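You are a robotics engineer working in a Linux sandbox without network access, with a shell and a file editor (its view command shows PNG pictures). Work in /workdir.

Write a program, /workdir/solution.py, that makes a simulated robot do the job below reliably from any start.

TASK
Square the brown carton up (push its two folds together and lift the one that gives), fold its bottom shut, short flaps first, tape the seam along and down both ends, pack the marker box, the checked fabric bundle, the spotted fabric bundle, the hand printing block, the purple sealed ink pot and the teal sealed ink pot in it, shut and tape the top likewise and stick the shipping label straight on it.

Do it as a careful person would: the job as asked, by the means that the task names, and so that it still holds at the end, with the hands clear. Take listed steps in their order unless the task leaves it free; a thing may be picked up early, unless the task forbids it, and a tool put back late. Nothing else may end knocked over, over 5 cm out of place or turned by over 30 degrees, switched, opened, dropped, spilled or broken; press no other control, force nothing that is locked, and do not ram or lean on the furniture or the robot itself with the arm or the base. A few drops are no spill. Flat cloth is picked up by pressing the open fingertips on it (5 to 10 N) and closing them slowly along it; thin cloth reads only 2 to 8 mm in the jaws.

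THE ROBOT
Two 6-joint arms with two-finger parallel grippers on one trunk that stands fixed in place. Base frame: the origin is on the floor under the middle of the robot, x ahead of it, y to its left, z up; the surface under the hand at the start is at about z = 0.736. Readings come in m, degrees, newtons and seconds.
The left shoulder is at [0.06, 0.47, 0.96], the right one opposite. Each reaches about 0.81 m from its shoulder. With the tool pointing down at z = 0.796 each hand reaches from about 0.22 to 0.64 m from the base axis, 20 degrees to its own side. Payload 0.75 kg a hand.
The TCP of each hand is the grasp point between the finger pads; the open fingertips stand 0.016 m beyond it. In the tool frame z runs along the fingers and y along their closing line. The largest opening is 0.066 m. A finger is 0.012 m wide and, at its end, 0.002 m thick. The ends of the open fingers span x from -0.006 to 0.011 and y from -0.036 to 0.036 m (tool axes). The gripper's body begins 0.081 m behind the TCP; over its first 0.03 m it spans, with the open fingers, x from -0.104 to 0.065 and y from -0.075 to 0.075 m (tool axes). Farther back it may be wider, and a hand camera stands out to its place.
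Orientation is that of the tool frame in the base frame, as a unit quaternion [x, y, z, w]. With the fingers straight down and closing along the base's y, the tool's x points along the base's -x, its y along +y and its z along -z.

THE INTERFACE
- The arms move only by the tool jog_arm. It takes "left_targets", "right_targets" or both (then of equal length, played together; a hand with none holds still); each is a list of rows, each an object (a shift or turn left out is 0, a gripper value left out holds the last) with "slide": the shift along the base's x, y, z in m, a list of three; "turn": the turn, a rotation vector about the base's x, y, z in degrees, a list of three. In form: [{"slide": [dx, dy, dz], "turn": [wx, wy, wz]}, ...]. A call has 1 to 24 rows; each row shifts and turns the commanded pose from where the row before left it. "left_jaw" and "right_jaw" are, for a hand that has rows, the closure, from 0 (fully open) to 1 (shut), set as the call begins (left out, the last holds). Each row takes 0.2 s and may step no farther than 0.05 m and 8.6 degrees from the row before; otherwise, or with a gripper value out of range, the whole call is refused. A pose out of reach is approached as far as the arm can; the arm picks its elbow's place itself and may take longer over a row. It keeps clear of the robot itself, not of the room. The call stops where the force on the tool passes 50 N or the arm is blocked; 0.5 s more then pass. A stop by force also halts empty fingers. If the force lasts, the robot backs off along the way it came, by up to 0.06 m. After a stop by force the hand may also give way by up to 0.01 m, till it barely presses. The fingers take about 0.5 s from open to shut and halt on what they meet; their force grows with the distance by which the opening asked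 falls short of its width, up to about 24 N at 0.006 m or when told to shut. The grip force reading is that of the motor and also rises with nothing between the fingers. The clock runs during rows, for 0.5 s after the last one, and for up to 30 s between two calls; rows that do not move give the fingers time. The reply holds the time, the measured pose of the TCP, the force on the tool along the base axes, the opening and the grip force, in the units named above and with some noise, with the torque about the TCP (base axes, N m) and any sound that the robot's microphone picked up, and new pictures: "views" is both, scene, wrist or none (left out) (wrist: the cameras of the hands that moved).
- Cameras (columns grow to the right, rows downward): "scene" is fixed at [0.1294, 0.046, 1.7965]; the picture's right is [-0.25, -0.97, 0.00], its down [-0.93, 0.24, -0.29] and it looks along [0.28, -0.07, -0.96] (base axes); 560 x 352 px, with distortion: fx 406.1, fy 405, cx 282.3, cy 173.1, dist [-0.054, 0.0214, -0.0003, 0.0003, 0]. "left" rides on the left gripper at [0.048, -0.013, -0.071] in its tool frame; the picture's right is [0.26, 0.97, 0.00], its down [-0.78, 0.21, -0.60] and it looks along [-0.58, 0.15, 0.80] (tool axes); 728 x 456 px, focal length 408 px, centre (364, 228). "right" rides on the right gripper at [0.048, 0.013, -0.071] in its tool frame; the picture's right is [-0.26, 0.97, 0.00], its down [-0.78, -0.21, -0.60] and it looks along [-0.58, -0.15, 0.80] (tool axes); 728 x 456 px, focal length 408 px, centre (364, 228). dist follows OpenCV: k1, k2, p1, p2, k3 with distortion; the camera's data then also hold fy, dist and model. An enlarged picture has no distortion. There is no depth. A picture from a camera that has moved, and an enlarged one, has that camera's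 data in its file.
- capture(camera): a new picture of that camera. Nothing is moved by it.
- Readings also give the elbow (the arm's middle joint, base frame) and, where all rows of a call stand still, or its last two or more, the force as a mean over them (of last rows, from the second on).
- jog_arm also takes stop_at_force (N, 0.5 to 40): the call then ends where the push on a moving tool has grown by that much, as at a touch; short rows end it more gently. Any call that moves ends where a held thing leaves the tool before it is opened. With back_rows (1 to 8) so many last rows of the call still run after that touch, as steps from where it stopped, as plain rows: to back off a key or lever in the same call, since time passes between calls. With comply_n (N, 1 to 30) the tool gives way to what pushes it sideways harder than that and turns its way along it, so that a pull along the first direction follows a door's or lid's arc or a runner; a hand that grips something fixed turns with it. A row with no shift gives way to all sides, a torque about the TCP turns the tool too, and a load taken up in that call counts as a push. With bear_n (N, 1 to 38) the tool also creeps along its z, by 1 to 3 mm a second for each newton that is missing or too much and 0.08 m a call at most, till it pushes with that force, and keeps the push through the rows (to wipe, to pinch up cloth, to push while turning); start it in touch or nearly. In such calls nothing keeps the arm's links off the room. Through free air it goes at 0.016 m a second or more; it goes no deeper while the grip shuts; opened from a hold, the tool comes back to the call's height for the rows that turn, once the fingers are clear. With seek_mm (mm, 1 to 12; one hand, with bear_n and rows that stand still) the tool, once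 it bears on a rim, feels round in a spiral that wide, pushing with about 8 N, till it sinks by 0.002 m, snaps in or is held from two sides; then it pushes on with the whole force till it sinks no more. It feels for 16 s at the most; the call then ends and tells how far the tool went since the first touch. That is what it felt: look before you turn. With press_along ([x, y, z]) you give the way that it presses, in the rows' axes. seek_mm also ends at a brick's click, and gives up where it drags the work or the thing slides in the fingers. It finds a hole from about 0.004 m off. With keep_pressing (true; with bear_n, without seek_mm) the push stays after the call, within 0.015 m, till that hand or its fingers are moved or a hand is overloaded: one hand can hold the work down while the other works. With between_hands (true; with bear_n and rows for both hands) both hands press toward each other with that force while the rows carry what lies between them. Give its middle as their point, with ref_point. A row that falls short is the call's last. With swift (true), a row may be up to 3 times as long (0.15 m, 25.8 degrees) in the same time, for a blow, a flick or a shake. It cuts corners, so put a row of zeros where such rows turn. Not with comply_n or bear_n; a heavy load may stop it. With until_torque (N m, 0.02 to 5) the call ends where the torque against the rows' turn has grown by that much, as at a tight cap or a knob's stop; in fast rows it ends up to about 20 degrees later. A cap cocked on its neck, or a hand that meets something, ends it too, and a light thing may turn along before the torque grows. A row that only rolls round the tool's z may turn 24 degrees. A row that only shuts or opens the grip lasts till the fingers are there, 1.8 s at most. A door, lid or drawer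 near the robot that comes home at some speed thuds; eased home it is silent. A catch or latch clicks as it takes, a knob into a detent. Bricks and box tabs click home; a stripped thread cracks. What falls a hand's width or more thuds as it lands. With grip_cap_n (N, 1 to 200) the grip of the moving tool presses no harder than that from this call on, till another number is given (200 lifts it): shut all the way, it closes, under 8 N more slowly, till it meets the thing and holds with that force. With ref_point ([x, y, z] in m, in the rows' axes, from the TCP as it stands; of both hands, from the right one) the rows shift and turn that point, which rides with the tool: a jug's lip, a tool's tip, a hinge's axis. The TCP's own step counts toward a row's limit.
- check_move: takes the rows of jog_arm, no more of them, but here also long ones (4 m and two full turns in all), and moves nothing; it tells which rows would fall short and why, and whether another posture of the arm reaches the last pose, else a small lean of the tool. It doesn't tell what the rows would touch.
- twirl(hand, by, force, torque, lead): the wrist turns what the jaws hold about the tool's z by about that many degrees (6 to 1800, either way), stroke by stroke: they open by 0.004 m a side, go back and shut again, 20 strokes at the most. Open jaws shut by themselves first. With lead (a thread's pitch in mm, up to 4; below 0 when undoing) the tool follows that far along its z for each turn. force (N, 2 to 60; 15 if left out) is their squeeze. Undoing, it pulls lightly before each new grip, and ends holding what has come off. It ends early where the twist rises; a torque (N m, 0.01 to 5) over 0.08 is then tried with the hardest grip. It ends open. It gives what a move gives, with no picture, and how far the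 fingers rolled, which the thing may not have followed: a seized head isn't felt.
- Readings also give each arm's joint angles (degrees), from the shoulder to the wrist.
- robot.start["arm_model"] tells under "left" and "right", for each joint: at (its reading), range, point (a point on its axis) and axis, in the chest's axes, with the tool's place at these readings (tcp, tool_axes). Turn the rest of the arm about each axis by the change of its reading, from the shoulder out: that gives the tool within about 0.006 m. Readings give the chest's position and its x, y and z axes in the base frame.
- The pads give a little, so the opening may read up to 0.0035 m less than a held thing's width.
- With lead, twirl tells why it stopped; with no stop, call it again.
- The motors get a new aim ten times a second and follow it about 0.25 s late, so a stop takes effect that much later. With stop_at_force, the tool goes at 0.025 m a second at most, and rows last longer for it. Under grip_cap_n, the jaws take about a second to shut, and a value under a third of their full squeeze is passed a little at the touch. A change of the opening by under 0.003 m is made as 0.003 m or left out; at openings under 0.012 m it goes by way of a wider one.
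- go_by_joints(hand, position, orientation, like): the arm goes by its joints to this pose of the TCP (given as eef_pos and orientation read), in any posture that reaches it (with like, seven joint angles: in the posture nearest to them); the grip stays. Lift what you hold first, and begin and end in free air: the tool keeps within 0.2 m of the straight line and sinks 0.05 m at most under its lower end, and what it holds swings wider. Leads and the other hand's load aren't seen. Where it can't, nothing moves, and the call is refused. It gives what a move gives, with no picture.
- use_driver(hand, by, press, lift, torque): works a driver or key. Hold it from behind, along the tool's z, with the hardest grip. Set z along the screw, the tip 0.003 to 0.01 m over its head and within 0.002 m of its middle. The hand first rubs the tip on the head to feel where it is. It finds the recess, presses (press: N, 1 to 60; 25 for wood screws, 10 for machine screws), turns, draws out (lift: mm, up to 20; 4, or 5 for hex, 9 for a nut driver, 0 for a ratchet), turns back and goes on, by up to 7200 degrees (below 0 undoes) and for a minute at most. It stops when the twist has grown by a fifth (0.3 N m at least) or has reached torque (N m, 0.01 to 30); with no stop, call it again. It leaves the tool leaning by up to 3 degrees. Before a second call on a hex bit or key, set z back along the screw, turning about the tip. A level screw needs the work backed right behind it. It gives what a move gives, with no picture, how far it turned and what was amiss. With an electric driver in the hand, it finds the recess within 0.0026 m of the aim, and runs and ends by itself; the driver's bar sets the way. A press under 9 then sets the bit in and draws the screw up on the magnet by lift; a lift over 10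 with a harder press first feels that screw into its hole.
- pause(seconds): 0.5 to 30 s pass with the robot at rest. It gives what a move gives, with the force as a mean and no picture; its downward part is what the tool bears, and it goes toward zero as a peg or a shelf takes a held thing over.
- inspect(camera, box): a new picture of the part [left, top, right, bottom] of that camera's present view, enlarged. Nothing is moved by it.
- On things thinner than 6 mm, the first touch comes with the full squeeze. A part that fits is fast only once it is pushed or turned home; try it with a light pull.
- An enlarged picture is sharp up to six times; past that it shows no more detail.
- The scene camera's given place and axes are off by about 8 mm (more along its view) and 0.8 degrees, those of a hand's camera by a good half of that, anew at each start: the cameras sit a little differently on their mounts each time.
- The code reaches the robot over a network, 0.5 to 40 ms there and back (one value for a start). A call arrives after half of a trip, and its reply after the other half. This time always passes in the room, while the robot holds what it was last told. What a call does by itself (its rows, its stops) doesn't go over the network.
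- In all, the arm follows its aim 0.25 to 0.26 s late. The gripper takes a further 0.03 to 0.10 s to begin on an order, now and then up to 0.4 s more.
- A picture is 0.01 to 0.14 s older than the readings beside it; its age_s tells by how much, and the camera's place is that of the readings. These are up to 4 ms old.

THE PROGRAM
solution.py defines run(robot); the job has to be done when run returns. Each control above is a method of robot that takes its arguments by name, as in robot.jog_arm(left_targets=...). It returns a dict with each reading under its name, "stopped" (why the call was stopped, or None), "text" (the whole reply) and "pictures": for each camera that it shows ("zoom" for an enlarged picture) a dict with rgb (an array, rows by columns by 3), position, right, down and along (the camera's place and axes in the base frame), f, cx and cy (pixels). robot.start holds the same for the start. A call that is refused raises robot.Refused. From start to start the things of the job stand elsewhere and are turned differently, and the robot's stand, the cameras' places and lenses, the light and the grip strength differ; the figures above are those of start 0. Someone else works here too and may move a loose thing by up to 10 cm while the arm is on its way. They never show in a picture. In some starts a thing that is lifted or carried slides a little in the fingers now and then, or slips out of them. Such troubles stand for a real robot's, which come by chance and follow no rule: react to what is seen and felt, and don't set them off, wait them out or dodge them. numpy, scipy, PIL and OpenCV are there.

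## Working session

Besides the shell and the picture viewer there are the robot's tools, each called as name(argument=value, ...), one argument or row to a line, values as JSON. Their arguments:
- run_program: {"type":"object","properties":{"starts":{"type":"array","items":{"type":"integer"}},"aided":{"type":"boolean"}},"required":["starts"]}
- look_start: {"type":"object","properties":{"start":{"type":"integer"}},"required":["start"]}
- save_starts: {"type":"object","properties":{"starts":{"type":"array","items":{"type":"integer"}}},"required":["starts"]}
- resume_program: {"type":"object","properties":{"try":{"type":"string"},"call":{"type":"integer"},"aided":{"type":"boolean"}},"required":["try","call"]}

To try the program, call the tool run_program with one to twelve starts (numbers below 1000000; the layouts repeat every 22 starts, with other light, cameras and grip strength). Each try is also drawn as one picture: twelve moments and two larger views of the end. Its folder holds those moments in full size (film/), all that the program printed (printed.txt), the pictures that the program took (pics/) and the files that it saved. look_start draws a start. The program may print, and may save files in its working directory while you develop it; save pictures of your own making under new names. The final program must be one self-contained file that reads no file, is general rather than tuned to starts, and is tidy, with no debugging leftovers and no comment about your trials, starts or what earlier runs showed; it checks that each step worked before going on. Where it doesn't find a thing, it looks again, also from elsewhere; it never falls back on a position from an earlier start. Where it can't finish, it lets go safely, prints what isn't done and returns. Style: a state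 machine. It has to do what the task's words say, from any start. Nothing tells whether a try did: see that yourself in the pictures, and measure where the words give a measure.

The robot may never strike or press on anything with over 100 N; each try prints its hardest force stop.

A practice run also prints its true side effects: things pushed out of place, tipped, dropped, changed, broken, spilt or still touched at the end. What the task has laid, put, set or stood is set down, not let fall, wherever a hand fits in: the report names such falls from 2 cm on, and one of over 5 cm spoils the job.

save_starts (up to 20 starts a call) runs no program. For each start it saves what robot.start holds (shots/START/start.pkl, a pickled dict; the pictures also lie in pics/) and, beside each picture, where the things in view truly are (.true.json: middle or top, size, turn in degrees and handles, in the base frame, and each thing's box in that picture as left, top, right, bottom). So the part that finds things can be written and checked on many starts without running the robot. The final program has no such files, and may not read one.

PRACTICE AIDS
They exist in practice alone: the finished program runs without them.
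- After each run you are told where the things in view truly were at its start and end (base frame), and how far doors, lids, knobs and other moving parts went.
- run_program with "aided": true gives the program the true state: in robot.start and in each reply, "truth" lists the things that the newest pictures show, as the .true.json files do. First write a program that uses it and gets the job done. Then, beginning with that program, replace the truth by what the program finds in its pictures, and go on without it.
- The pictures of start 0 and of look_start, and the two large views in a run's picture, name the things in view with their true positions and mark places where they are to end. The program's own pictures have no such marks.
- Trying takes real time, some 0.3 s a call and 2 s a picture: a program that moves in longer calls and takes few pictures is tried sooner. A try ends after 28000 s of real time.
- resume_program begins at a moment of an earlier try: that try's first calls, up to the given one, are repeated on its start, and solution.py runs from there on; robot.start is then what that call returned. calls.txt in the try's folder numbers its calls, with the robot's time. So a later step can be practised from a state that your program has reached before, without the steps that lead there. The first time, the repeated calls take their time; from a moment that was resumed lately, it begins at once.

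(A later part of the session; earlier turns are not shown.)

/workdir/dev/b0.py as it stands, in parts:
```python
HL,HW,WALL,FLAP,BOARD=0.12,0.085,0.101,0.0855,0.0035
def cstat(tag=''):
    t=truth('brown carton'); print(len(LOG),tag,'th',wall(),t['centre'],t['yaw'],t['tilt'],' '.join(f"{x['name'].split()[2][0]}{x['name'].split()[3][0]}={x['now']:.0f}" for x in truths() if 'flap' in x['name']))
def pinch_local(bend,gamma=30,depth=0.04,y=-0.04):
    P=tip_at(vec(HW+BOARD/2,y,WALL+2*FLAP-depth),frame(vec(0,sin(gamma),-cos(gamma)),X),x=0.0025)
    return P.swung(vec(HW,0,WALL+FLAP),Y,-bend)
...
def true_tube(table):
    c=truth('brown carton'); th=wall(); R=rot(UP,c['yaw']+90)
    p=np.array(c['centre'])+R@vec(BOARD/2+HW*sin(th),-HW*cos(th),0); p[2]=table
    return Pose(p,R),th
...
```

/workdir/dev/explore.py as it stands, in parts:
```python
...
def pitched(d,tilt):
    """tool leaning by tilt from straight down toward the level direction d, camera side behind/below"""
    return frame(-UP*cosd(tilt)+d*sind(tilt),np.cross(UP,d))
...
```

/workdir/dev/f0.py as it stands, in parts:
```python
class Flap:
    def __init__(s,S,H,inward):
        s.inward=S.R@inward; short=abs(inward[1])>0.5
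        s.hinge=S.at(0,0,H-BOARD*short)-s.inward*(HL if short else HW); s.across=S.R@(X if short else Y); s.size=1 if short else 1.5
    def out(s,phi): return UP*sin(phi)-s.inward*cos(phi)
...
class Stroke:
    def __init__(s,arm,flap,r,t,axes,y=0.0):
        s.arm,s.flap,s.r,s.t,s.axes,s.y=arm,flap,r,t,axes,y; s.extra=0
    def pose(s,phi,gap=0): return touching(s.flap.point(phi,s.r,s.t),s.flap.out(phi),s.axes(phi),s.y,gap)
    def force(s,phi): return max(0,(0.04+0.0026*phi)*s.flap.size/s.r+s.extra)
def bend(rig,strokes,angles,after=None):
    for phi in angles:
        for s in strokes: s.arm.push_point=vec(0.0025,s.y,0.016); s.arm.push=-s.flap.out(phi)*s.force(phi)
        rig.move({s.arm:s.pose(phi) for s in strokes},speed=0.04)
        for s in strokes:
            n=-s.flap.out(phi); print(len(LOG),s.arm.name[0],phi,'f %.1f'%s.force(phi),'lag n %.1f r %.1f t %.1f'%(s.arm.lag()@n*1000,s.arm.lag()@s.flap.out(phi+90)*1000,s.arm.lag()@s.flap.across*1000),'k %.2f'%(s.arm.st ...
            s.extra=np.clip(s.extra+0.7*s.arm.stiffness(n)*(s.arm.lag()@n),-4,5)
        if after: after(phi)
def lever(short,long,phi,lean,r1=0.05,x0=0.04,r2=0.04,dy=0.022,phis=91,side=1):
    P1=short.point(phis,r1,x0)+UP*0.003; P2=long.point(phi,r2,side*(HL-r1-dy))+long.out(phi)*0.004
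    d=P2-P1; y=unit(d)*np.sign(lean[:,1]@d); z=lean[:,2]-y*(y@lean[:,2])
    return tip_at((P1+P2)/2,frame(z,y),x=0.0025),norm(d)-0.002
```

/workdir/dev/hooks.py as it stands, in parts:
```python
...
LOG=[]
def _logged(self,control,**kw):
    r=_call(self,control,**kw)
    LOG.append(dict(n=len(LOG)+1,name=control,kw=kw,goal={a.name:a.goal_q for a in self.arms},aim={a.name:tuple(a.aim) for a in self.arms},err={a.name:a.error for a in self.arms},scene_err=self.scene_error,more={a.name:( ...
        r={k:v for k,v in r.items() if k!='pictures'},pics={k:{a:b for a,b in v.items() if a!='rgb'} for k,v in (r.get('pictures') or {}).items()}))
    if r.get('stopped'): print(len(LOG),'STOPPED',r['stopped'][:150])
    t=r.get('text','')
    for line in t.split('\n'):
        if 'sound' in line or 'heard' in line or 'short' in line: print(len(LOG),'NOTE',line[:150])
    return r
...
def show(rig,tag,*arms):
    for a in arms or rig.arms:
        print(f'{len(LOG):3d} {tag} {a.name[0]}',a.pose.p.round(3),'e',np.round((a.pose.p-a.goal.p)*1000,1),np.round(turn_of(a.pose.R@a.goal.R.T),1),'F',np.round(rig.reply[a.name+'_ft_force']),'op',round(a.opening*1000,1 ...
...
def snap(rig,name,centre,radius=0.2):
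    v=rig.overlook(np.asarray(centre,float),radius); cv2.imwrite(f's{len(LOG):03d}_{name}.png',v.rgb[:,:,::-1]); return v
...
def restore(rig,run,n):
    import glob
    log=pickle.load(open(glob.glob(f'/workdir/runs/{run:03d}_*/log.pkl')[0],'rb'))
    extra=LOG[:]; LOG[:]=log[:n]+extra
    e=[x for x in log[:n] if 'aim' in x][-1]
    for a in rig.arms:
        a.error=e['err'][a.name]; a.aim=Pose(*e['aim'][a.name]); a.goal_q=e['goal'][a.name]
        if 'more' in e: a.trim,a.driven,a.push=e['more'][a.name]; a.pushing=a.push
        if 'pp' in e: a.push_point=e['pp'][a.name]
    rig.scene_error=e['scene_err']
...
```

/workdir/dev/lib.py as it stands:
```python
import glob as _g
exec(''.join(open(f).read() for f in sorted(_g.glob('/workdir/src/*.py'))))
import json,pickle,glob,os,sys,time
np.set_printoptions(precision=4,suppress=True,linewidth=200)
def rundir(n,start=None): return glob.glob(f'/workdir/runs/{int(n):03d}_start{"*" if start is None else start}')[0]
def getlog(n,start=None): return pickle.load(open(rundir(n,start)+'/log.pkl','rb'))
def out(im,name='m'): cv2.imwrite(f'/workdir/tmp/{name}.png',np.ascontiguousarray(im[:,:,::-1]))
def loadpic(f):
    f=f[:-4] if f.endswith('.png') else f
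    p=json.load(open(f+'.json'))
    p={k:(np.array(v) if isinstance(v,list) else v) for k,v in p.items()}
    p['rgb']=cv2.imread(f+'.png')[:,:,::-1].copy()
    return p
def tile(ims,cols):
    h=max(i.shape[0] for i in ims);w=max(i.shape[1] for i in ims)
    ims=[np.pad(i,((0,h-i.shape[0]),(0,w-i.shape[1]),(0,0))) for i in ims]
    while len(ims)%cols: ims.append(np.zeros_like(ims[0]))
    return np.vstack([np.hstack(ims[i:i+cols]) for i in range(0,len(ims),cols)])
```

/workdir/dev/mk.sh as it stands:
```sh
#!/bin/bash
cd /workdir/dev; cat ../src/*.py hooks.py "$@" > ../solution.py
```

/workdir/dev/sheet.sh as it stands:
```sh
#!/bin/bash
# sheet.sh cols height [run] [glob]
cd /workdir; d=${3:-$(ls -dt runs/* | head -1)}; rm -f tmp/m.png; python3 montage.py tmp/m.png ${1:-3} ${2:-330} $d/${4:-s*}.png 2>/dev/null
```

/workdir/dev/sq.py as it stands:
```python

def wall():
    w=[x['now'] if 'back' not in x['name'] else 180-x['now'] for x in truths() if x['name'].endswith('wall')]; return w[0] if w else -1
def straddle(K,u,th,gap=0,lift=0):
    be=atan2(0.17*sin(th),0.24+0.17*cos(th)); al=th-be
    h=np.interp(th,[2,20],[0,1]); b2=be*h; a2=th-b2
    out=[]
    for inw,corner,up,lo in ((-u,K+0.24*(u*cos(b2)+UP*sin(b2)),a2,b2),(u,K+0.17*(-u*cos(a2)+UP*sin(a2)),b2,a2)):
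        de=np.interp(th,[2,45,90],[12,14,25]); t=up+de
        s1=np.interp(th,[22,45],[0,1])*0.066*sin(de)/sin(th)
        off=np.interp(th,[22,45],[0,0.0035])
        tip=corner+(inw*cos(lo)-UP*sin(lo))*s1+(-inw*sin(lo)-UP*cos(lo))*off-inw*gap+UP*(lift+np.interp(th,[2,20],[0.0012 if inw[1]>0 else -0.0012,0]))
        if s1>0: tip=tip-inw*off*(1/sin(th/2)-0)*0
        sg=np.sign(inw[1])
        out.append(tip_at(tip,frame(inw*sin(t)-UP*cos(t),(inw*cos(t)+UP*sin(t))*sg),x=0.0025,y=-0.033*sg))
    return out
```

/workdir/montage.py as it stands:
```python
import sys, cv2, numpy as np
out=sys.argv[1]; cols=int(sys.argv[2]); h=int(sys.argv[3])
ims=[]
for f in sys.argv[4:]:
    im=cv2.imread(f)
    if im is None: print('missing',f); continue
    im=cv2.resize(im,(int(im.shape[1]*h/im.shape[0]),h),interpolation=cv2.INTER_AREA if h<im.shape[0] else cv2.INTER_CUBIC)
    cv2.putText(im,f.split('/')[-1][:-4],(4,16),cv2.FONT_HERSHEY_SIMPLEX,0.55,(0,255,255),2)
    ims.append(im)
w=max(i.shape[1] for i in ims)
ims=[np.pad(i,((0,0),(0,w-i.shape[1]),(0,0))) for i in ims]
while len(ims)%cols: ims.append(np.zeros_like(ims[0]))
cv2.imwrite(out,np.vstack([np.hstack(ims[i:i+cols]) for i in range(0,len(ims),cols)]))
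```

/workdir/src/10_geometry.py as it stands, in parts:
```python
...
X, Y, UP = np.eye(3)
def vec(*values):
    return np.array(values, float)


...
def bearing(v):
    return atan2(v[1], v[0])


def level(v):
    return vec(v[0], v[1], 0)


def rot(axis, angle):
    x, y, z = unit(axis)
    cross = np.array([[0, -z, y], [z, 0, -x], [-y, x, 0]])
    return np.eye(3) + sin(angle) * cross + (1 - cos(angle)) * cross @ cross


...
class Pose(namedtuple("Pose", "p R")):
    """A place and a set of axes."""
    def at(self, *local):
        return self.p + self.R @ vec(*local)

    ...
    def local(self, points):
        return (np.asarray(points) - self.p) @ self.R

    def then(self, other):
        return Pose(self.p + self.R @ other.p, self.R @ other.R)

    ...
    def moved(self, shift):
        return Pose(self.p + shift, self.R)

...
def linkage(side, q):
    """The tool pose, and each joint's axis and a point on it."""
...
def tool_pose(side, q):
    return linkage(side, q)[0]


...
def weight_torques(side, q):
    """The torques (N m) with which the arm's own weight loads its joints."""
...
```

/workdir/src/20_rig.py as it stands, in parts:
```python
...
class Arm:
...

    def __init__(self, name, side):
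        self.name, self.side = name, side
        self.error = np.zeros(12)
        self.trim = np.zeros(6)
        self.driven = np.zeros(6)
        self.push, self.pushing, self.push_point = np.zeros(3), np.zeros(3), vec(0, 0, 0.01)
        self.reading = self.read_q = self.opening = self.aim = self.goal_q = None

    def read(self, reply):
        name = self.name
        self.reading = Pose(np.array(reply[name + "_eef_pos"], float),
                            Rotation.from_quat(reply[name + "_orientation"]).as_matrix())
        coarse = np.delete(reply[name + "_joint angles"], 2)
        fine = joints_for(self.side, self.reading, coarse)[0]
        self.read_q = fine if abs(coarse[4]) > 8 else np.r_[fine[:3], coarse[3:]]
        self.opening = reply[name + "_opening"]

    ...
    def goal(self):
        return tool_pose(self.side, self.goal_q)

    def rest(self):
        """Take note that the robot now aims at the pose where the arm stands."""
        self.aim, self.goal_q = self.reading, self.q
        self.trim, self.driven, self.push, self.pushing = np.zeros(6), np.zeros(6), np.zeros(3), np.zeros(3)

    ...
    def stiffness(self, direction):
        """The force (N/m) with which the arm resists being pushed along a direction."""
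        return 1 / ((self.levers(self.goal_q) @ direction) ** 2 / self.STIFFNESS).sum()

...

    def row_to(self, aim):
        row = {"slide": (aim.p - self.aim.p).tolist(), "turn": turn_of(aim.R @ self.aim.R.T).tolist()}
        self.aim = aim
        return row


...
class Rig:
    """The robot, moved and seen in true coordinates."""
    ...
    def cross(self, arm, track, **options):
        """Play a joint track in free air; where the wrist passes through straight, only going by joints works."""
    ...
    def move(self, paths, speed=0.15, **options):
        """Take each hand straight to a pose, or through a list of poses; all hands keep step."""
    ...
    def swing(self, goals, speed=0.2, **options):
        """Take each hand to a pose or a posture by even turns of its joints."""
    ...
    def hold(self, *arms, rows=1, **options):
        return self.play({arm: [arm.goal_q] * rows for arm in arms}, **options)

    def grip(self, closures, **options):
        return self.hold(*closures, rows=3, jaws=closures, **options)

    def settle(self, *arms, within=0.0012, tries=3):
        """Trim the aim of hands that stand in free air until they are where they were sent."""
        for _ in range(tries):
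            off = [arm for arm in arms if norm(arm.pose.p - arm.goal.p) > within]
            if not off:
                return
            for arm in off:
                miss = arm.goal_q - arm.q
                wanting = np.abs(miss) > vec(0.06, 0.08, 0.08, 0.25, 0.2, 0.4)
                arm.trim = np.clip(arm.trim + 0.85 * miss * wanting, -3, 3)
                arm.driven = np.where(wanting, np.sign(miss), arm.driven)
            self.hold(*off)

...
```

resume_program(
  try="035_start0",
  call=101,
  aided=true,
)

```text
start 0: the program ran to its end; ended at 170 s after 28 calls; force stops 0; side effects: kit carton is still touched; kit carton left is still touched; kit carton back bottom is still touched; kit carton right bottom is still touched; picture: runs/042_start0/film.png
truly, at the start (base frame, m): brown carton middle [0.433, 0.046, 0.738], turned -90.0 degrees; marker box middle [0.609, 0.271, 0.746], turned -94.0 degrees; brown carton inside top [0.388, 0.047, 0.824], turned -90.0 degrees; checked fabric bundle middle [0.354, 0.337, 0.752], turned -85.0 degrees; spotted fabric bundle middle [0.499, 0.336, 0.752], turned -85.0 degrees; hand printing block middle [0.509, 0.236, 0.757], turned -82.0 degrees; sealed ink pot middle [0.329, 0.237, 0.756], turned -70.0 degrees; sealed ink pot middle [0.419, 0.237, 0.756], turned -70.0 degrees; shipping label middle [0.425, -0.494, 0.811], turned -90.0 degrees; brown carton back bottom flap middle [0.338, -0.123, 0.747], turned to 0.0 degrees (shut 90.0, open 0.0); brown carton front bottom flap middle [0.339, 0.047, 0.738], turned to 0.0 degrees (shut 90.0, open 0.0); brown carton left bottom flap middle [0.343, 0.082, 0.744], turned to 0.0 degrees (shut 90.0, open 0.0); brown carton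 back wall middle [0.432, -0.123, 0.747], turned to 178.0 degrees (shut 90.0, open 0.0); tissue paper pack middle [0.555, 0.531, 0.751], turned -88.0 degrees; brown carton left wall middle [0.433, 0.082, 0.744], turned to 2.0 degrees (shut 90.0, open 0.0); brown carton back top flap middle [0.526, -0.124, 0.747], turned to 0.0 degrees (shut 90.0, open 0.0)
truly, at the end (base frame, m): brown carton middle [0.287, -0.114, 0.843], turned -16.0 degrees; marker box middle [0.609, 0.271, 0.746], turned -94.0 degrees; brown carton inside top [0.299, -0.074, 0.931], turned -16.0 degrees; checked fabric bundle middle [0.354, 0.337, 0.752], turned -85.0 degrees; spotted fabric bundle middle [0.499, 0.336, 0.752], turned -85.0 degrees; hand printing block middle [0.509, 0.236, 0.757], turned -82.0 degrees; sealed ink pot middle [0.329, 0.237, 0.756], turned -70.0 degrees; sealed ink pot middle [0.419, 0.237, 0.756], turned -70.0 degrees; shipping label middle [0.425, -0.494, 0.811], turned -90.0 degrees; brown carton right bottom flap middle [0.463, -0.174, 0.947], turned to 0.1 degrees (shut 90.0, open 0.0); brown carton back wall middle [0.436, -0.06, 0.912], turned to 138.6 degrees (shut 90.0, open 0.0); brown carton right wall middle [0.478, -0.122, 0.875], turned to 41.4 degrees (shut 90.0, open 0.0); brown carton back bottom flap middle [0.42, -0.116, 0.986], turned to 1.4 degrees (shut 90.0, open 0.0); brown carton back top flap middle [0.451, -0.005, 0.838], turned to 0.2 degrees (shut 90.0, open 0.0); brown carton right top flap middle [0.492, -0.069, 0.804], turned to -1.1 degrees (shut 90.0, open 0.0); brown carton left wall middle [0.245, -0.053, 0.879], turned to 41.4 degrees (shut 90.0, open 0.0)
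truly, parts that move: brown carton back bottom flap turns from 90 (shut) to 0 (open) degrees: 0 at the start, -1.4 to 6.1 on the way, 1.4 at the end; brown carton front bottom flap turns from 90 (shut) to 0 (open) degrees: 0 at the start, -0.6 to 0 on the way, -0.6 at the end; brown carton left bottom flap turns from 90 (shut) to 0 (open) degrees: 0 at the start, 0 to 2.2 on the way, 1.5 at the end; brown carton back wall turns from 90 (shut) to 0 (open) degrees: 178 at the start, 95.3 to 178 on the way, 138.6 at the end; brown carton left wall turns from 90 (shut) to 0 (open) degrees: 2 at the start, 2 to 84.7 on the way, 41.4 at the end; brown carton back top flap turns from 90 (shut) to 0 (open) degrees: 0 at the start, 0 to 0.2 on the way, 0.2 at the end; brown carton right bottom flap turns from 90 (shut) to 0 (open) degrees: -0.6 at the start, -4.2 to 3.2 on the way, 0.1 at the end; brown carton right wall turns from 90 (shut) to 0 (open) degrees: 84.7 at the start, 22.1 to 84.7 on the way, 41.4 at the end
.996] e [ 0.4 -0.9  0.2] [ 0.1 -0.3 -0.2] F [  7. -10.  -0.] op 65.5
104 a r [ 0.514 -0.126  1.028] e [-3.5  4.4 -3.2] [-0.2  0.1  1.7] F [-14.  -6.  -3.] op 39.8
110 l 0 f 0.9 lag n -0.9 r -1.2 t 1.0 k 1.14
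110 r 0 f 0.9 lag n -1.4 r 1.8 t -1.1 k 0.24
111 l 15 f 1.0 lag n -0.6 r -1.3 t 1.1 k 1.55
111 r 15 f 1.5 lag n -0.9 r 1.4 t 0.1 k 0.26
112 l 30 f 1.2 lag n 0.6 r -3.2 t 1.8 k 1.50
112 r 30 f 2.2 lag n 2.6 r 2.1 t -2.8 k 0.31
113 30 th 47.1 [0.311, -0.08, 0.872] -44.0 90 rb=3 bb=-0 lb=2 fb=-0
    box [-5. 16.] 19
114 l 45 f 2.7 lag n 0.8 r -3.9 t 3.3 k 1.07
114 r 45 f 3.7 lag n 0.7 r 3.1 t -2.2 k 0.38
115 l 60 f 4.1 lag n -0.3 r -0.3 t 2.7 k 0.72
115 r 60 f 4.7 lag n -2.3 r 5.5 t -2.4 k 0.48
116 60 th 26.3 [0.326, -0.041, 0.872] -42.0 90 rb=3 bb=-1 lb=2 fb=-1
    box [11. 20.] 21
117 l 75 f 4.8 lag n -8.4 r 5.5 t 2.4 k 0.53
117 r 75 f 4.8 lag n 2.5 r 6.5 t -6.1 k 0.55
118 l 90 f 2.6 lag n -4.0 r 1.7 t -1.2 k 0.42
118 r 90 f 6.7 lag n 0.7 r 8.8 t -6.9 k 0.53
119 90 th 22.1 [0.329, -0.033, 0.872] -41.0 90 rb=1 bb=-0 fb=-1 lb=2
    box [14. 23.] 22
120 lev l [0.429 0.004 0.952] e [-1.6 -0.5 -3.4] [ 0.3  0.2 -0.2] F [  9. -11.  -2.] op 65.5
120 lev r [ 0.507 -0.129  0.949] e [ 7.5 -7.6 -7.5] [-1.1  0.3 -1.1] F [7. 1. 1.] op 66.0
121 lev0 th 27.1 [0.304, -0.067, 0.871] -30.0 83 rb=-3 bb=5 lb=2 fb=-1 rt=-1
    box [-9. 23.] 33
122 lev l [ 0.42  -0.001  0.95 ] e [-6.6 -4.  -4.9] [ 0.4  0.2 -0.8] F [ 10. -11.  -3.] op 65.5
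122 lev r [ 0.502 -0.132  0.949] e [ 6.8 -7.8 -7.4] [-0.8  0.4 -0.5] F [18.  5.  4.] op 60.4
123 STOPPED stopped in row 2 (right hand): the held thing left the tool; the commanded pose is now the measured one
123 lev l [ 0.417 -0.002  0.949] e [0. 0. 0.] [0. 0. 0.] F [ 1. -2. -0.] op 57.5
123 lev r [ 0.498 -0.13   0.943] e [0. 0. 0.] [0. 0. 0.] F [-4. -1.  0.] op 57.0
124 lev24 th 38.099999999999994 [0.288, -0.11, 0.864] -15.0 60 rb=-1 bb=3 bt=0 rt=-1
    box [-32.  29.] 48
125 STOPPED stopped in row 6 (right hand): the held thing left the tool; the commanded pose is now the measured one
125 lev l [ 0.412 -0.006  0.957] e [0. 0. 0.] [0. 0. 0.] F [-1. -1. -1.] op 50.5
125 lev r [ 0.495 -0.139  0.954] e [0. 0. 0.] [0. 0. 0.] F [-12.  -5.  -2.] op 49.6
126 lev l [ 0.408 -0.007  0.952] e [-9.  -5.4  1.1] [-0.1  0.3 -1.1] F [-8.  8.  1.] op 43.5
126 lev r [ 0.496 -0.142  0.955] e [ 11.  -13.2   2.7] [-0.2  0.2 -2.3] F [ 4. -3.  4.] op 45.2
127 lev48 th 41.400000000000006 [0.287, -0.114, 0.843] -16.0 52 rb=0 bb=1 bt=0 rt=-1
    box [-35.  29.] 47
```

```bash
cd /workdir; dev/sheet.sh 3 300
```

```text
(no output)
```

View /workdir/tmp/m.png

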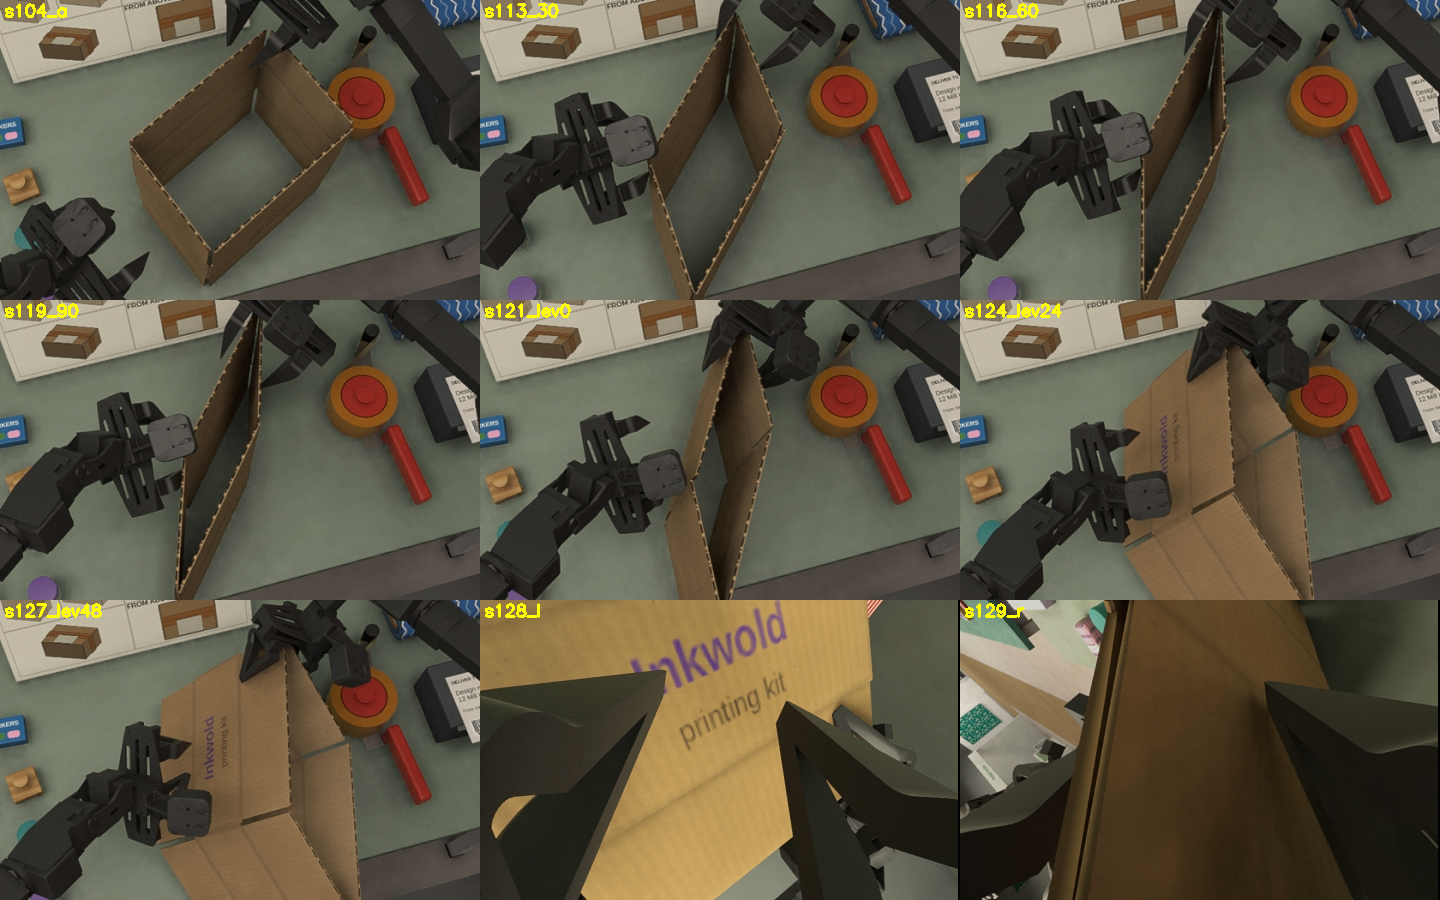

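```bash
cd /workdir/dev; python3 - <<'E'
s=open('f0.py').read()
s=s.replace("0.7*s.arm.stiffness(n)*","0.7*min(500,s.arm.stiffness(n))*")
s=s.replace("def bend(rig,strokes,angles,after=None):\n    for phi in angles:\n","def bend(rig,strokes,angles,after=None,brace=None):\n    for phi in angles:\n        if brace: s=strokes[0]; brace.push=level(s.flap.out(phi))*(0.04+0.0026*phi)/s.r\n")
s=s.replace("rig.move({s.arm:s.pose(phi) for s in strokes},speed=0.04)","rig.move({**{s.arm:s.pose(phi) for s in strokes},**({brace:brace.goal} if brace else {})},speed=0.04)")
s=s.replace(",'k %.2f'%(s.arm.stiffness(n)/1000)","")
open('f0.py','w').write(s)
E
cat > f1.py <<'E'

def main(robot):
    rig=Rig(robot); restore(rig,31,85); L,R=rig.arms; table=0.736; H=WALL+FLAP
    S=Pose(vec(0.395,-0.10,table),rot(UP,25))
    def see(tag,name=None):
        snap(rig,name or str(tag),S.p+UP*0.2,0.2); cstat(tag); T=true_tube(table)[0]; print('    box',np.round(S.local(T.p)*1000)[:2],round(bearing(T.R[:,0])-bearing(S.R[:,0])))
    P=S.then(pinch_local(2)); rig.move({R:[R.goal.moved(UP*0.01),P.moved(UP*0.01),P,P.moved(S.R@vec(0.006,0,-0.006))]},speed=0.04); S=S.moved(S.R@vec(0.008,0,0))
    lf,rf,bf,ff=[Flap(S,H,d) for d in (-Y,Y,-X,X)]
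    sl=Stroke(L,lf,0.042,0.036,lambda p:rot(lf.out(p),10)@pitched(lf.inward,45)); print((S.R.T@sl.axes(90))[:,1:])
    corner=S.at(HW,HL,0); P=sl.pose(0); tip=P.at(0,-0.026,0.016)
    arc=[P.moved(corner+rot(UP,th-90)@(tip-corner)-tip) for th in range(0,91,15)]
    rig.swing({L:arc[0].moved(UP*0.07)},jaws={L:0.24})
    rig.move({L:arc},speed=0.07); see('sq')
    def after(phi):
        if phi%30==0: see(phi)
    bend(rig,[sl],range(15,91,15),after,R)
    if not 84<wall()<96: return
    R.push=np.zeros(3); rig.grip({R:0.4}); rig.move({R:[R.goal.moved(S.R@vec(-0.005,-0.03,0.06)),R.goal.moved(S.R@vec(-0.1,-0.1,0.065))]},speed=0.08)
    see('free'); S,th=true_tube(table); lf,rf,bf,ff=[Flap(S,H,d) for d in (-Y,Y,-X,X)]
    sr=Stroke(R,rf,0.045,-0.04,lambda p:pitched(rf.inward,42)@rot(UP,25),y=-0.034); print((S.R.T@sr.axes(90))[:,1:])
    P=sr.pose(0,0.02); rig.swing({R:P.moved(UP*0.06)},jaws={R:0}); rig.move({R:[P,sr.pose(0,0.003)]},speed=0.08)
    def after(phi):
        if phi%45==0 and phi: see(phi)
    bend(rig,[sr],range(15,91,15),after)
    S,th=true_tube(table)
    for phi in (0,12,24,36,48):
        P,op=lever(rf,ff,phi,pitched(rf.inward,42),r1=0.045,dy=0.027,side=-1,x0=-0.04)
        R.push=-UP*sr.force(90)-ff.out(phi)*(0.04*(phi>0)+0.0026*phi)*1.5/0.04*vec(0,0,1)
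        rig.move({R:P},jaws={R:max(0,1-op/0.066)},speed=0.03); show(rig,'lev',R)
        if phi%24==0 and phi: see(f'lev{phi}')
E
./mk.sh sq.py b0.py f0.py f1.py
```

```text
(no output)
```

resume_program(
  try="031_start0",
  call=85,
  aided=true,
)

```text
start 0: the program ran to its end; ended at 160 s after 35 calls; force stops 0; side effects: kit carton front bottom is still touched; kit carton left bottom is still touched; picture: runs/043_start0/film.png
truly, at the start (base frame, m): brown carton middle [0.433, 0.046, 0.738], turned -90.0 degrees; marker box middle [0.609, 0.271, 0.746], turned -94.0 degrees; brown carton inside top [0.388, 0.047, 0.824], turned -90.0 degrees; checked fabric bundle middle [0.354, 0.337, 0.752], turned -85.0 degrees; spotted fabric bundle middle [0.499, 0.336, 0.752], turned -85.0 degrees; hand printing block middle [0.509, 0.236, 0.757], turned -82.0 degrees; sealed ink pot middle [0.329, 0.237, 0.756], turned -70.0 degrees; sealed ink pot middle [0.419, 0.237, 0.756], turned -70.0 degrees; shipping label middle [0.425, -0.494, 0.811], turned -90.0 degrees; brown carton back bottom flap middle [0.338, -0.123, 0.747], turned to 0.0 degrees (shut 90.0, open 0.0); brown carton front bottom flap middle [0.339, 0.047, 0.738], turned to 0.0 degrees (shut 90.0, open 0.0); brown carton left bottom flap middle [0.343, 0.082, 0.744], turned to 0.0 degrees (shut 90.0, open 0.0); brown carton back wall middle [0.432, -0.123, 0.747], turned to 178.0 degrees (shut 90.0, open 0.0); tissue paper pack middle [0.555, 0.531, 0.751], turned -88.0 degrees; brown carton left wall middle [0.433, 0.082, 0.744], turned to 2.0 degrees (shut 90.0, open 0.0); brown carton back top flap middle [0.526, -0.124, 0.747], turned to 0.0 degrees (shut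 90.0, open 0.0)
truly, at the end (base frame, m): brown carton middle [0.315, -0.043, 0.872], turned -69.0 degrees; marker box middle [0.609, 0.271, 0.746], turned -94.0 degrees; brown carton inside top [0.396, -0.013, 0.917], turned -69.0 degrees; checked fabric bundle middle [0.354, 0.337, 0.752], turned -85.0 degrees; spotted fabric bundle middle [0.499, 0.336, 0.752], turned -85.0 degrees; hand printing block middle [0.509, 0.236, 0.757], turned -82.0 degrees; sealed ink pot middle [0.329, 0.237, 0.756], turned -70.0 degrees; sealed ink pot middle [0.419, 0.237, 0.756], turned -70.0 degrees; shipping label middle [0.425, -0.494, 0.811], turned -90.0 degrees; brown carton left bottom flap middle [0.368, 0.058, 0.913], turned to 97.4 degrees (shut 90.0, open 0.0); brown carton right bottom flap middle [0.44, -0.129, 0.962], turned to 1.0 degrees (shut 90.0, open 0.0); brown carton back wall middle [0.479, 0.012, 0.872], turned to 92.3 degrees (shut 90.0, open 0.0); brown carton back bottom flap middle [0.479, 0.012, 0.966], turned to 0.3 degrees (shut 90.0, open 0.0); brown carton front bottom flap middle [0.315, -0.043, 0.966], turned to 0.8 degrees (shut 90.0, open 0.0); brown carton right wall middle [0.44, -0.13, 0.872], turned to 87.7 degrees (shut 90.0, open 0.0); brown carton left wall middle [0.354, 0.098, 0.872], turned to 87.7 degrees (shut 90.0, open 0.0)
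truly, parts that move: brown carton back bottom flap turns from 90 (shut) to 0 (open) degrees: 0 at the start, -0.2 to 1.9 on the way, 0.3 at the end; brown carton front bottom flap turns from 90 (shut) to 0 (open) degrees: 0 at the start, -0.3 to 0.9 on the way, 0.8 at the end; brown carton left bottom flap turns from 90 (shut) to 0 (open) degrees: 0 at the start, 0 to 116.1 on the way, 97.4 at the end; brown carton back wall turns from 90 (shut) to 0 (open) degrees: 178 at the start, 89.2 to 178 on the way, 92.3 at the end; brown carton left wall turns from 90 (shut) to 0 (open) degrees: 2 at the start, 2 to 90.8 on the way, 87.7 at the end; brown carton back top flap turns from 90 (shut) to 0 (open) degrees: 0 at the start, -0.3 to 0 on the way, -0.3 at the end; brown carton right bottom flap turns from 90 (shut) to 0 (open) degrees: -0.6 at the start, -1.7 to 1.1 on the way, 1 at the end; brown carton right wall turns from 90 (shut) to 0 (open) degrees: 46.2 at the start, 45.9 to 90.8 on the way, 87.7 at the end
[[ 0.9848  0.1228]
 [ 0.1736 -0.6964]
 [ 0.     -0.7071]]
91 sq th 82.3 [0.317, -0.122, 0.872] -62.0 90 bb=2 lb=6 rb=-1 fb=-0
    box [-2.  6.] 3
92 l 15 f 1.9 lag n 0.1 r 0.5 t -4.3
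93 l 30 f 2.8 lag n 0.6 r 0.5 t -3.5
94 30 th 89.3 [0.328, -0.142, 0.872] -63.0 90 bb=2 lb=24 rb=-1 fb=-0
    box [ 0. -8.] 2
95 l 45 f 4.0 lag n 4.4 r -3.3 t -7.7
96 l 60 f 6.5 lag n 2.9 r -2.5 t -6.2
97 60 th 90.4 [0.335, -0.15, 0.872] -64.0 90 lb=43 bb=1 rb=-1 fb=-0
    box [  3. -18.] 1
98 l 75 f 8.4 lag n 4.4 r -1.9 t -5.5
99 l 90 f 10.9 lag n -7.1 r -0.3 t 1.6
100 90 th 89.2 [0.334, -0.147, 0.872] -64.0 90 lb=106 bb=0 rb=-1 lt=-1
    box [  4. -16.] 1
103 free th 87.5 [0.304, -0.11, 0.886] -71.0 90 lb=116 rb=-1 bb=0 fb=-0
    box [-9. 17.] -6
[[-0.9063 -0.    ]
 [ 0.3141  0.6691]
 [ 0.2828 -0.7431]]
106 r 15 f 1.8 lag n -5.9 r 0.2 t 1.7
107 r 30 f 0.8 lag n -3.2 r 1.3 t -0.2
108 r 45 f 0.6 lag n -2.6 r -0.7 t 0.2
109 45 th 87.5 [0.295, -0.077, 0.889] -77.0 90 lb=116 rb=1 bb=0 fb=0
    box [ 1. 25.] -6
110 r 60 f 0.5 lag n -2.8 r -1.0 t 1.0
111 r 75 f 1.2 lag n -2.7 r -2.2 t 1.0
112 r 90 f 2.1 lag n -4.0 r -1.4 t 1.3
113 90 th 87.6 [0.293, -0.05, 0.872] -80.0 90 lb=106 rb=1 bb=0 fb=0
    box [ 8. 47.] -9
114 lev r [ 0.348 -0.172  0.951] e [-2.9  1.8 -4.7] [-0.2  0.2  1.9] F [-10.  -4.  -1.] op 65.6
115 lev r [ 0.352 -0.171  0.951] e [-3.4  1.4 -4.5] [-0.2  0.1  1.8] F [-10.  -4.   1.] op 62.7
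116 lev r [ 0.356 -0.17   0.949] e [-3.3  1.4 -5.5] [-0.2  0.3  1.7] F [-9. -5.  3.] op 56.1
117 lev24 th 87.7 [0.308, -0.044, 0.872] -73.0 90 lb=100 rb=1 bb=0 fb=1
    box [16. 14.] 7
118 lev r [ 0.36  -0.17   0.946] e [-2.8  0.5 -6.9] [-0.4  0.6  1.4] F [9. 2. 0.] op 50.3
119 lev r [ 0.362 -0.17   0.942] e [-3.8 -0.7 -9. ] [-0.8  0.6  1.8] F [ 5.  1. -1.] op 43.5
120 lev48 th 87.7 [0.315, -0.043, 0.872] -69.0 90 lb=97 rb=1 bb=0 fb=1
    box [22. 20.] 11
```

```bash
cd /workdir; dev/sheet.sh 3 300
```

```text
(no output)
```

View /workdir/tmp/m.png

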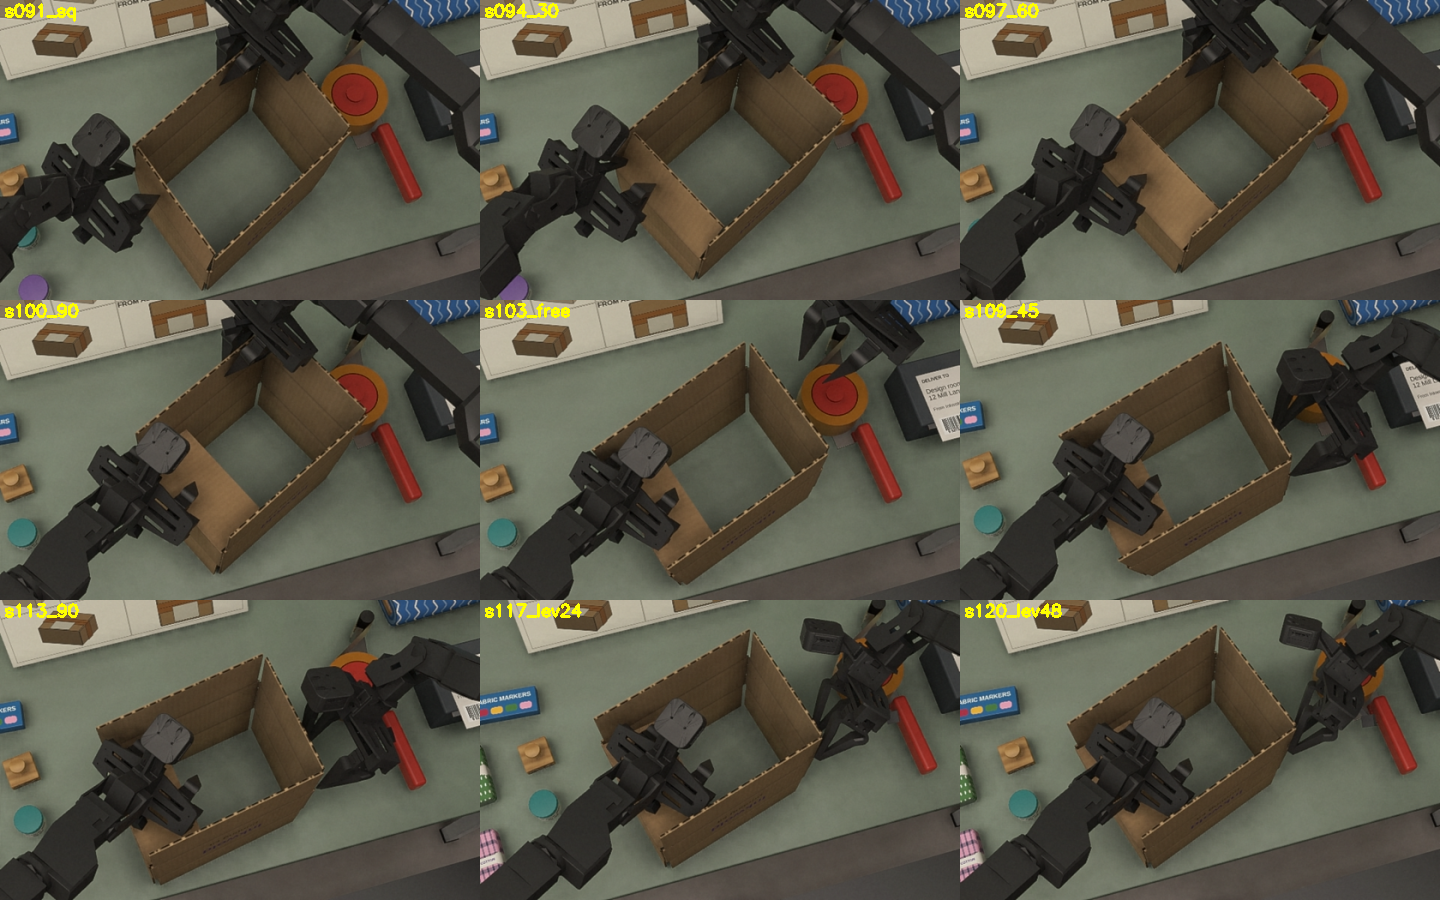

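```bash
cd /workdir; cat > tmp/t.py <<'E'
exec(open('/workdir/dev/lib.py').read())
log=getlog(43); S=Pose(vec(0.395,-0.10,0.736),rot(UP,25)); S=S.moved(S.R@vec(0.008,0,0))
for e in log[89:114]:
    if 'q' not in e: continue
    if e['name']=='jog_arm':
        P=tool_pose(1,e['q']['left']+e['err']['left'][:6]); Q=tool_pose(-1,e['q']['right']+e['err']['right'][:6])
        print(e['n'],'L',np.round(S.local(P.at(0.0025,0,0.016))*1000),np.round(S.R.T@e['r']['left_ft_force']),'R',np.round(S.local(Q.at(0.0025,0,0.016))*1000),np.round(S.R.T@e['r']['right_ft_force']),e['r']['left_opening'])
    else:
        for t in e['r']['truth']:
            if t['name'] in('brown carton left bottom flap','brown carton right bottom flap'): print('      ',t['name'][13:18],np.round(S.local(t['pivot'])*1000),t['now'],end='')
        print()
E
python3 tmp/t.py
```

```text
90 L [ 40. 128. 225.] [-3. 13. -1.] R [ 82. -39. 225.] [-16.  -4.  -2.] 0.0505
       left  [ -7. 128. 183.] 6.3       right [   4. -116.  183.] -0.6
92 L [ 40. 116. 225.] [-2. 17.  2.] R [ 83. -40. 225.] [-14.  -4.  -2.] 0.0505
93 L [ 39. 104. 222.] [-3. 20.  3.] R [ 84. -43. 225.] [-14.  -7.  -0.] 0.0503
       left  [ -5. 115. 183.] 24.4       right [   4. -129.  183.] -0.6
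95 L [ 44.  94. 221.] [-2. 21.  8.] R [ 85. -51. 225.] [-16.  -6.  -2.] 0.0505
96 L [ 42.  85. 212.] [-2. 18. 10.] R [ 86. -53. 225.] [-10.  -8.  -1.] 0.0495
       left  [  1. 104. 183.] 43.1       right [   6. -139.  183.] -0.6
98 L [ 41.  80. 205.] [-2. 17. 13.] R [ 87. -53. 225.] [-18.  -7.  -2.] 0.0491
99 L [ 34.  78. 184.] [ 2. -7. 11.] R [ 88. -53. 225.] [12. -3.  9.] 0.0505
       left  [  1. 106. 183.] 106.5       right [   6. -137.  183.] -0.6
101 L [ 34.  79. 177.] [ 1. -3.  8.] R [ 88. -53. 225.] [3. 0. 0.] 0.0505
102 L [ 31.  81. 173.] [ 1. -2.  6.] R [ -17. -136.  287.] [15. -1.  3.] 0.0503
       left  [  4. 143. 181.] 116.1       right [-20. -97. 213.] -0.6
104 L [ 31.  81. 173.] [ 1. -1.  6.] R [ -94. -108.  296.] [12. -2.  2.] 0.0505
105 L [ 31.  81. 173.] [-0. -3.  6.] R [-92. -92. 237.] [ 6. -1.  2.] 0.0505
106 L [ 33.  81. 172.] [-0. -2.  5.] R [-92. -75. 236.] [-0. -2.  1.] 0.0503
107 L [ 35.  83. 170.] [ 0. -1.  5.] R [-89. -65. 232.] [-0. -3.  5.] 0.0505
108 L [ 35.  83. 169.] [-1. -1.  3.] R [-88. -54. 226.] [ 1. -2.  5.] 0.0505
       left  [ 21. 167. 180.] 115.7       right [-27. -69. 219.] 1.1
110 L [ 34.  83. 168.] [ 0. -2.  3.] R [-88. -47. 217.] [ 1. -2.  5.] 0.0505
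111 L [ 34.  83. 168.] [-1. -1.  4.] R [-87. -41. 208.] [ 1. -1.  5.] 0.0505
112 L [ 34.  83. 168.] [-0. -1.  4.] R [-87. -39. 196.] [ 2. -3.  5.] 0.0505
       left  [ 36. 181. 183.] 106.3       right [-27. -54. 183.] 1.1
114 L [ 34.  83. 168.] [ 1. -0.  3.] R [-83. -35. 203.] [-11.   0.  -1.] 0.0505
```

```bash
cd /workdir; python3 - <<'E'
s=open('src/20_rig.py').read()
old=s[s.index('    def __init__(self, name, side):'):s.index('    def read(self, reply):')]
new='''    def __init__(self, name, side):
        self.name, self.side = name, side
        self.error = np.zeros(12)
        self.push_point = vec(0, 0, 0.016)
        self.reading = self.read_q = self.opening = None
        self.aim = self.goal_q = self.push = self.trim = self.strain = self.driven = None

'''
s=s.replace(old,new)
old=s[s.index('        self.trim, self.driven, self.push, self.pushing ='):s.index('    def row_to(self')]
new='''        self.strain = np.zeros(6)
        self.relax()

    def relax(self, push=(0, 0, 0)):
        """From the next move on, press with nothing but the given force."""
        self.push, self.trim, self.driven = vec(*push), np.zeros(6), np.zeros(6)

    def correct(self, gain=0.85):
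        """Trim the aim by what the joints now miss their goal."""
        miss = self.goal_q - self.q
        wanting = np.abs(miss) > vec(0.06, 0.08, 0.08, 0.25, 0.2, 0.4)
        self.trim = np.clip(self.trim + gain * miss * wanting, -3, 3)
        self.driven = np.where(wanting, np.sign(miss), self.driven)

    def aims(self, track):
        """The poses to command so that the joints follow a track in spite of sag, friction and the push wanted."""
        tool, axes, points = linkage(self.side, track[-1])
        torques = np.cross(axes, tool.at(*self.push_point) - points) @ self.push
        strains = np.linspace(self.strain, self.trim + np.degrees(torques / self.STIFFNESS), len(track) + 1)
        aims = []
        for q, strain in zip(track, strains[1:]):
            self.driven = np.clip(self.driven + (q - self.goal_q) / 0.1, -1, 1)
            self.goal_q, self.strain = q, strain
            load = weight_torques(self.side, q)
            lead = (self.FRICTION[0] + self.FRICTION[1] * np.abs(load)) * self.driven - self.SAG[0] - self.SAG[1] * load
            aims.append(tool_pose(self.side, q - self.error[:6] + lead + strain))
        return aims

'''
s=s.replace(old,new)
old=s[s.index("                miss = arm.goal_q - arm.q\n"):s.index("            self.hold(*off)")]
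s=s.replace(old,"                arm.correct()\n")
open('src/20_rig.py','w').write(s)
h=open('dev/hooks.py').read()
h=h.replace("a.pushing.copy()) for a in self.arms},","a.push.copy()) for a in self.arms},strain={a.name:a.strain for a in self.arms},")
h=h.replace("; a.pushing=a.push\n","\n        if 'strain' in e: a.strain=e['strain'][a.name]\n")
open('dev/hooks.py','w').write(h)
s=open('dev/f0.py').read()
old=s[s.index("        for s in strokes:\n            n="):s.index("        if after: after(phi)")]
s=s.replace(old,'''        arms=[s.arm for s in strokes]+([brace] if brace else [])
        print(len(LOG),phi,*[np.round((a.pose.p-a.goal.p)@np.c_[strokes[0].flap.across,strokes[0].flap.inward,UP]*1000) for a in arms])
        for a in arms: a.correct(0.6)
''')
open('dev/f0.py','w').write(s)
s=open('dev/f1.py').read()
s=s.replace("Stroke(L,lf,0.042,0.036","Stroke(L,lf,0.048,0.035").replace("    bend(rig,[sl],range(15,91,15),after,R)\n","    R.relax(); bend(rig,[sl],np.linspace(0,86,9)[1:].round(),lambda p:see(p) if p in(43,86) else 0,R)\n    L.relax(-UP*sl.force(86)); R.relax(); rig.hold(L,R,rows=2); see('relax')\n")
s=s.replace("R.push=np.zeros(3); rig.grip({R:0.4}); rig.move({R:[R.goal.moved(S.R@vec(-0.005,-0.03,0.06)),R.goal.moved(S.R@vec(-0.1,-0.1,0.065))]},speed=0.08)","rig.grip({R:0.4}); see('open'); rig.move({R:[R.goal.moved(S.R@vec(0,-0.035,0.06)),R.goal.moved(S.R@vec(-0.1,-0.1,0.07))]},speed=0.08)")
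s=s.replace("bend(rig,[sr],range(15,91,15),after)","bend(rig,[sr],np.linspace(0,88,9)[1:],lambda p:see(p) if p in(44,88) else 0)").replace("R.push=-UP*sr.force(90)-ff.out(phi)*(0.04*(phi>0)+0.0026*phi)*1.5/0.04*vec(0,0,1)","R.relax(-UP*sr.force(90)-ff.out(phi)*(0.04*(phi>0)+0.0026*phi)*1.5/0.04*vec(0,0,1))").replace("    S,th=true_tube(table)\n    for phi","    for phi")
open('dev/f1.py','w').write(s)
E
cd dev; ./mk.sh sq.py b0.py f0.py f1.py
```

```text
(no output)
```

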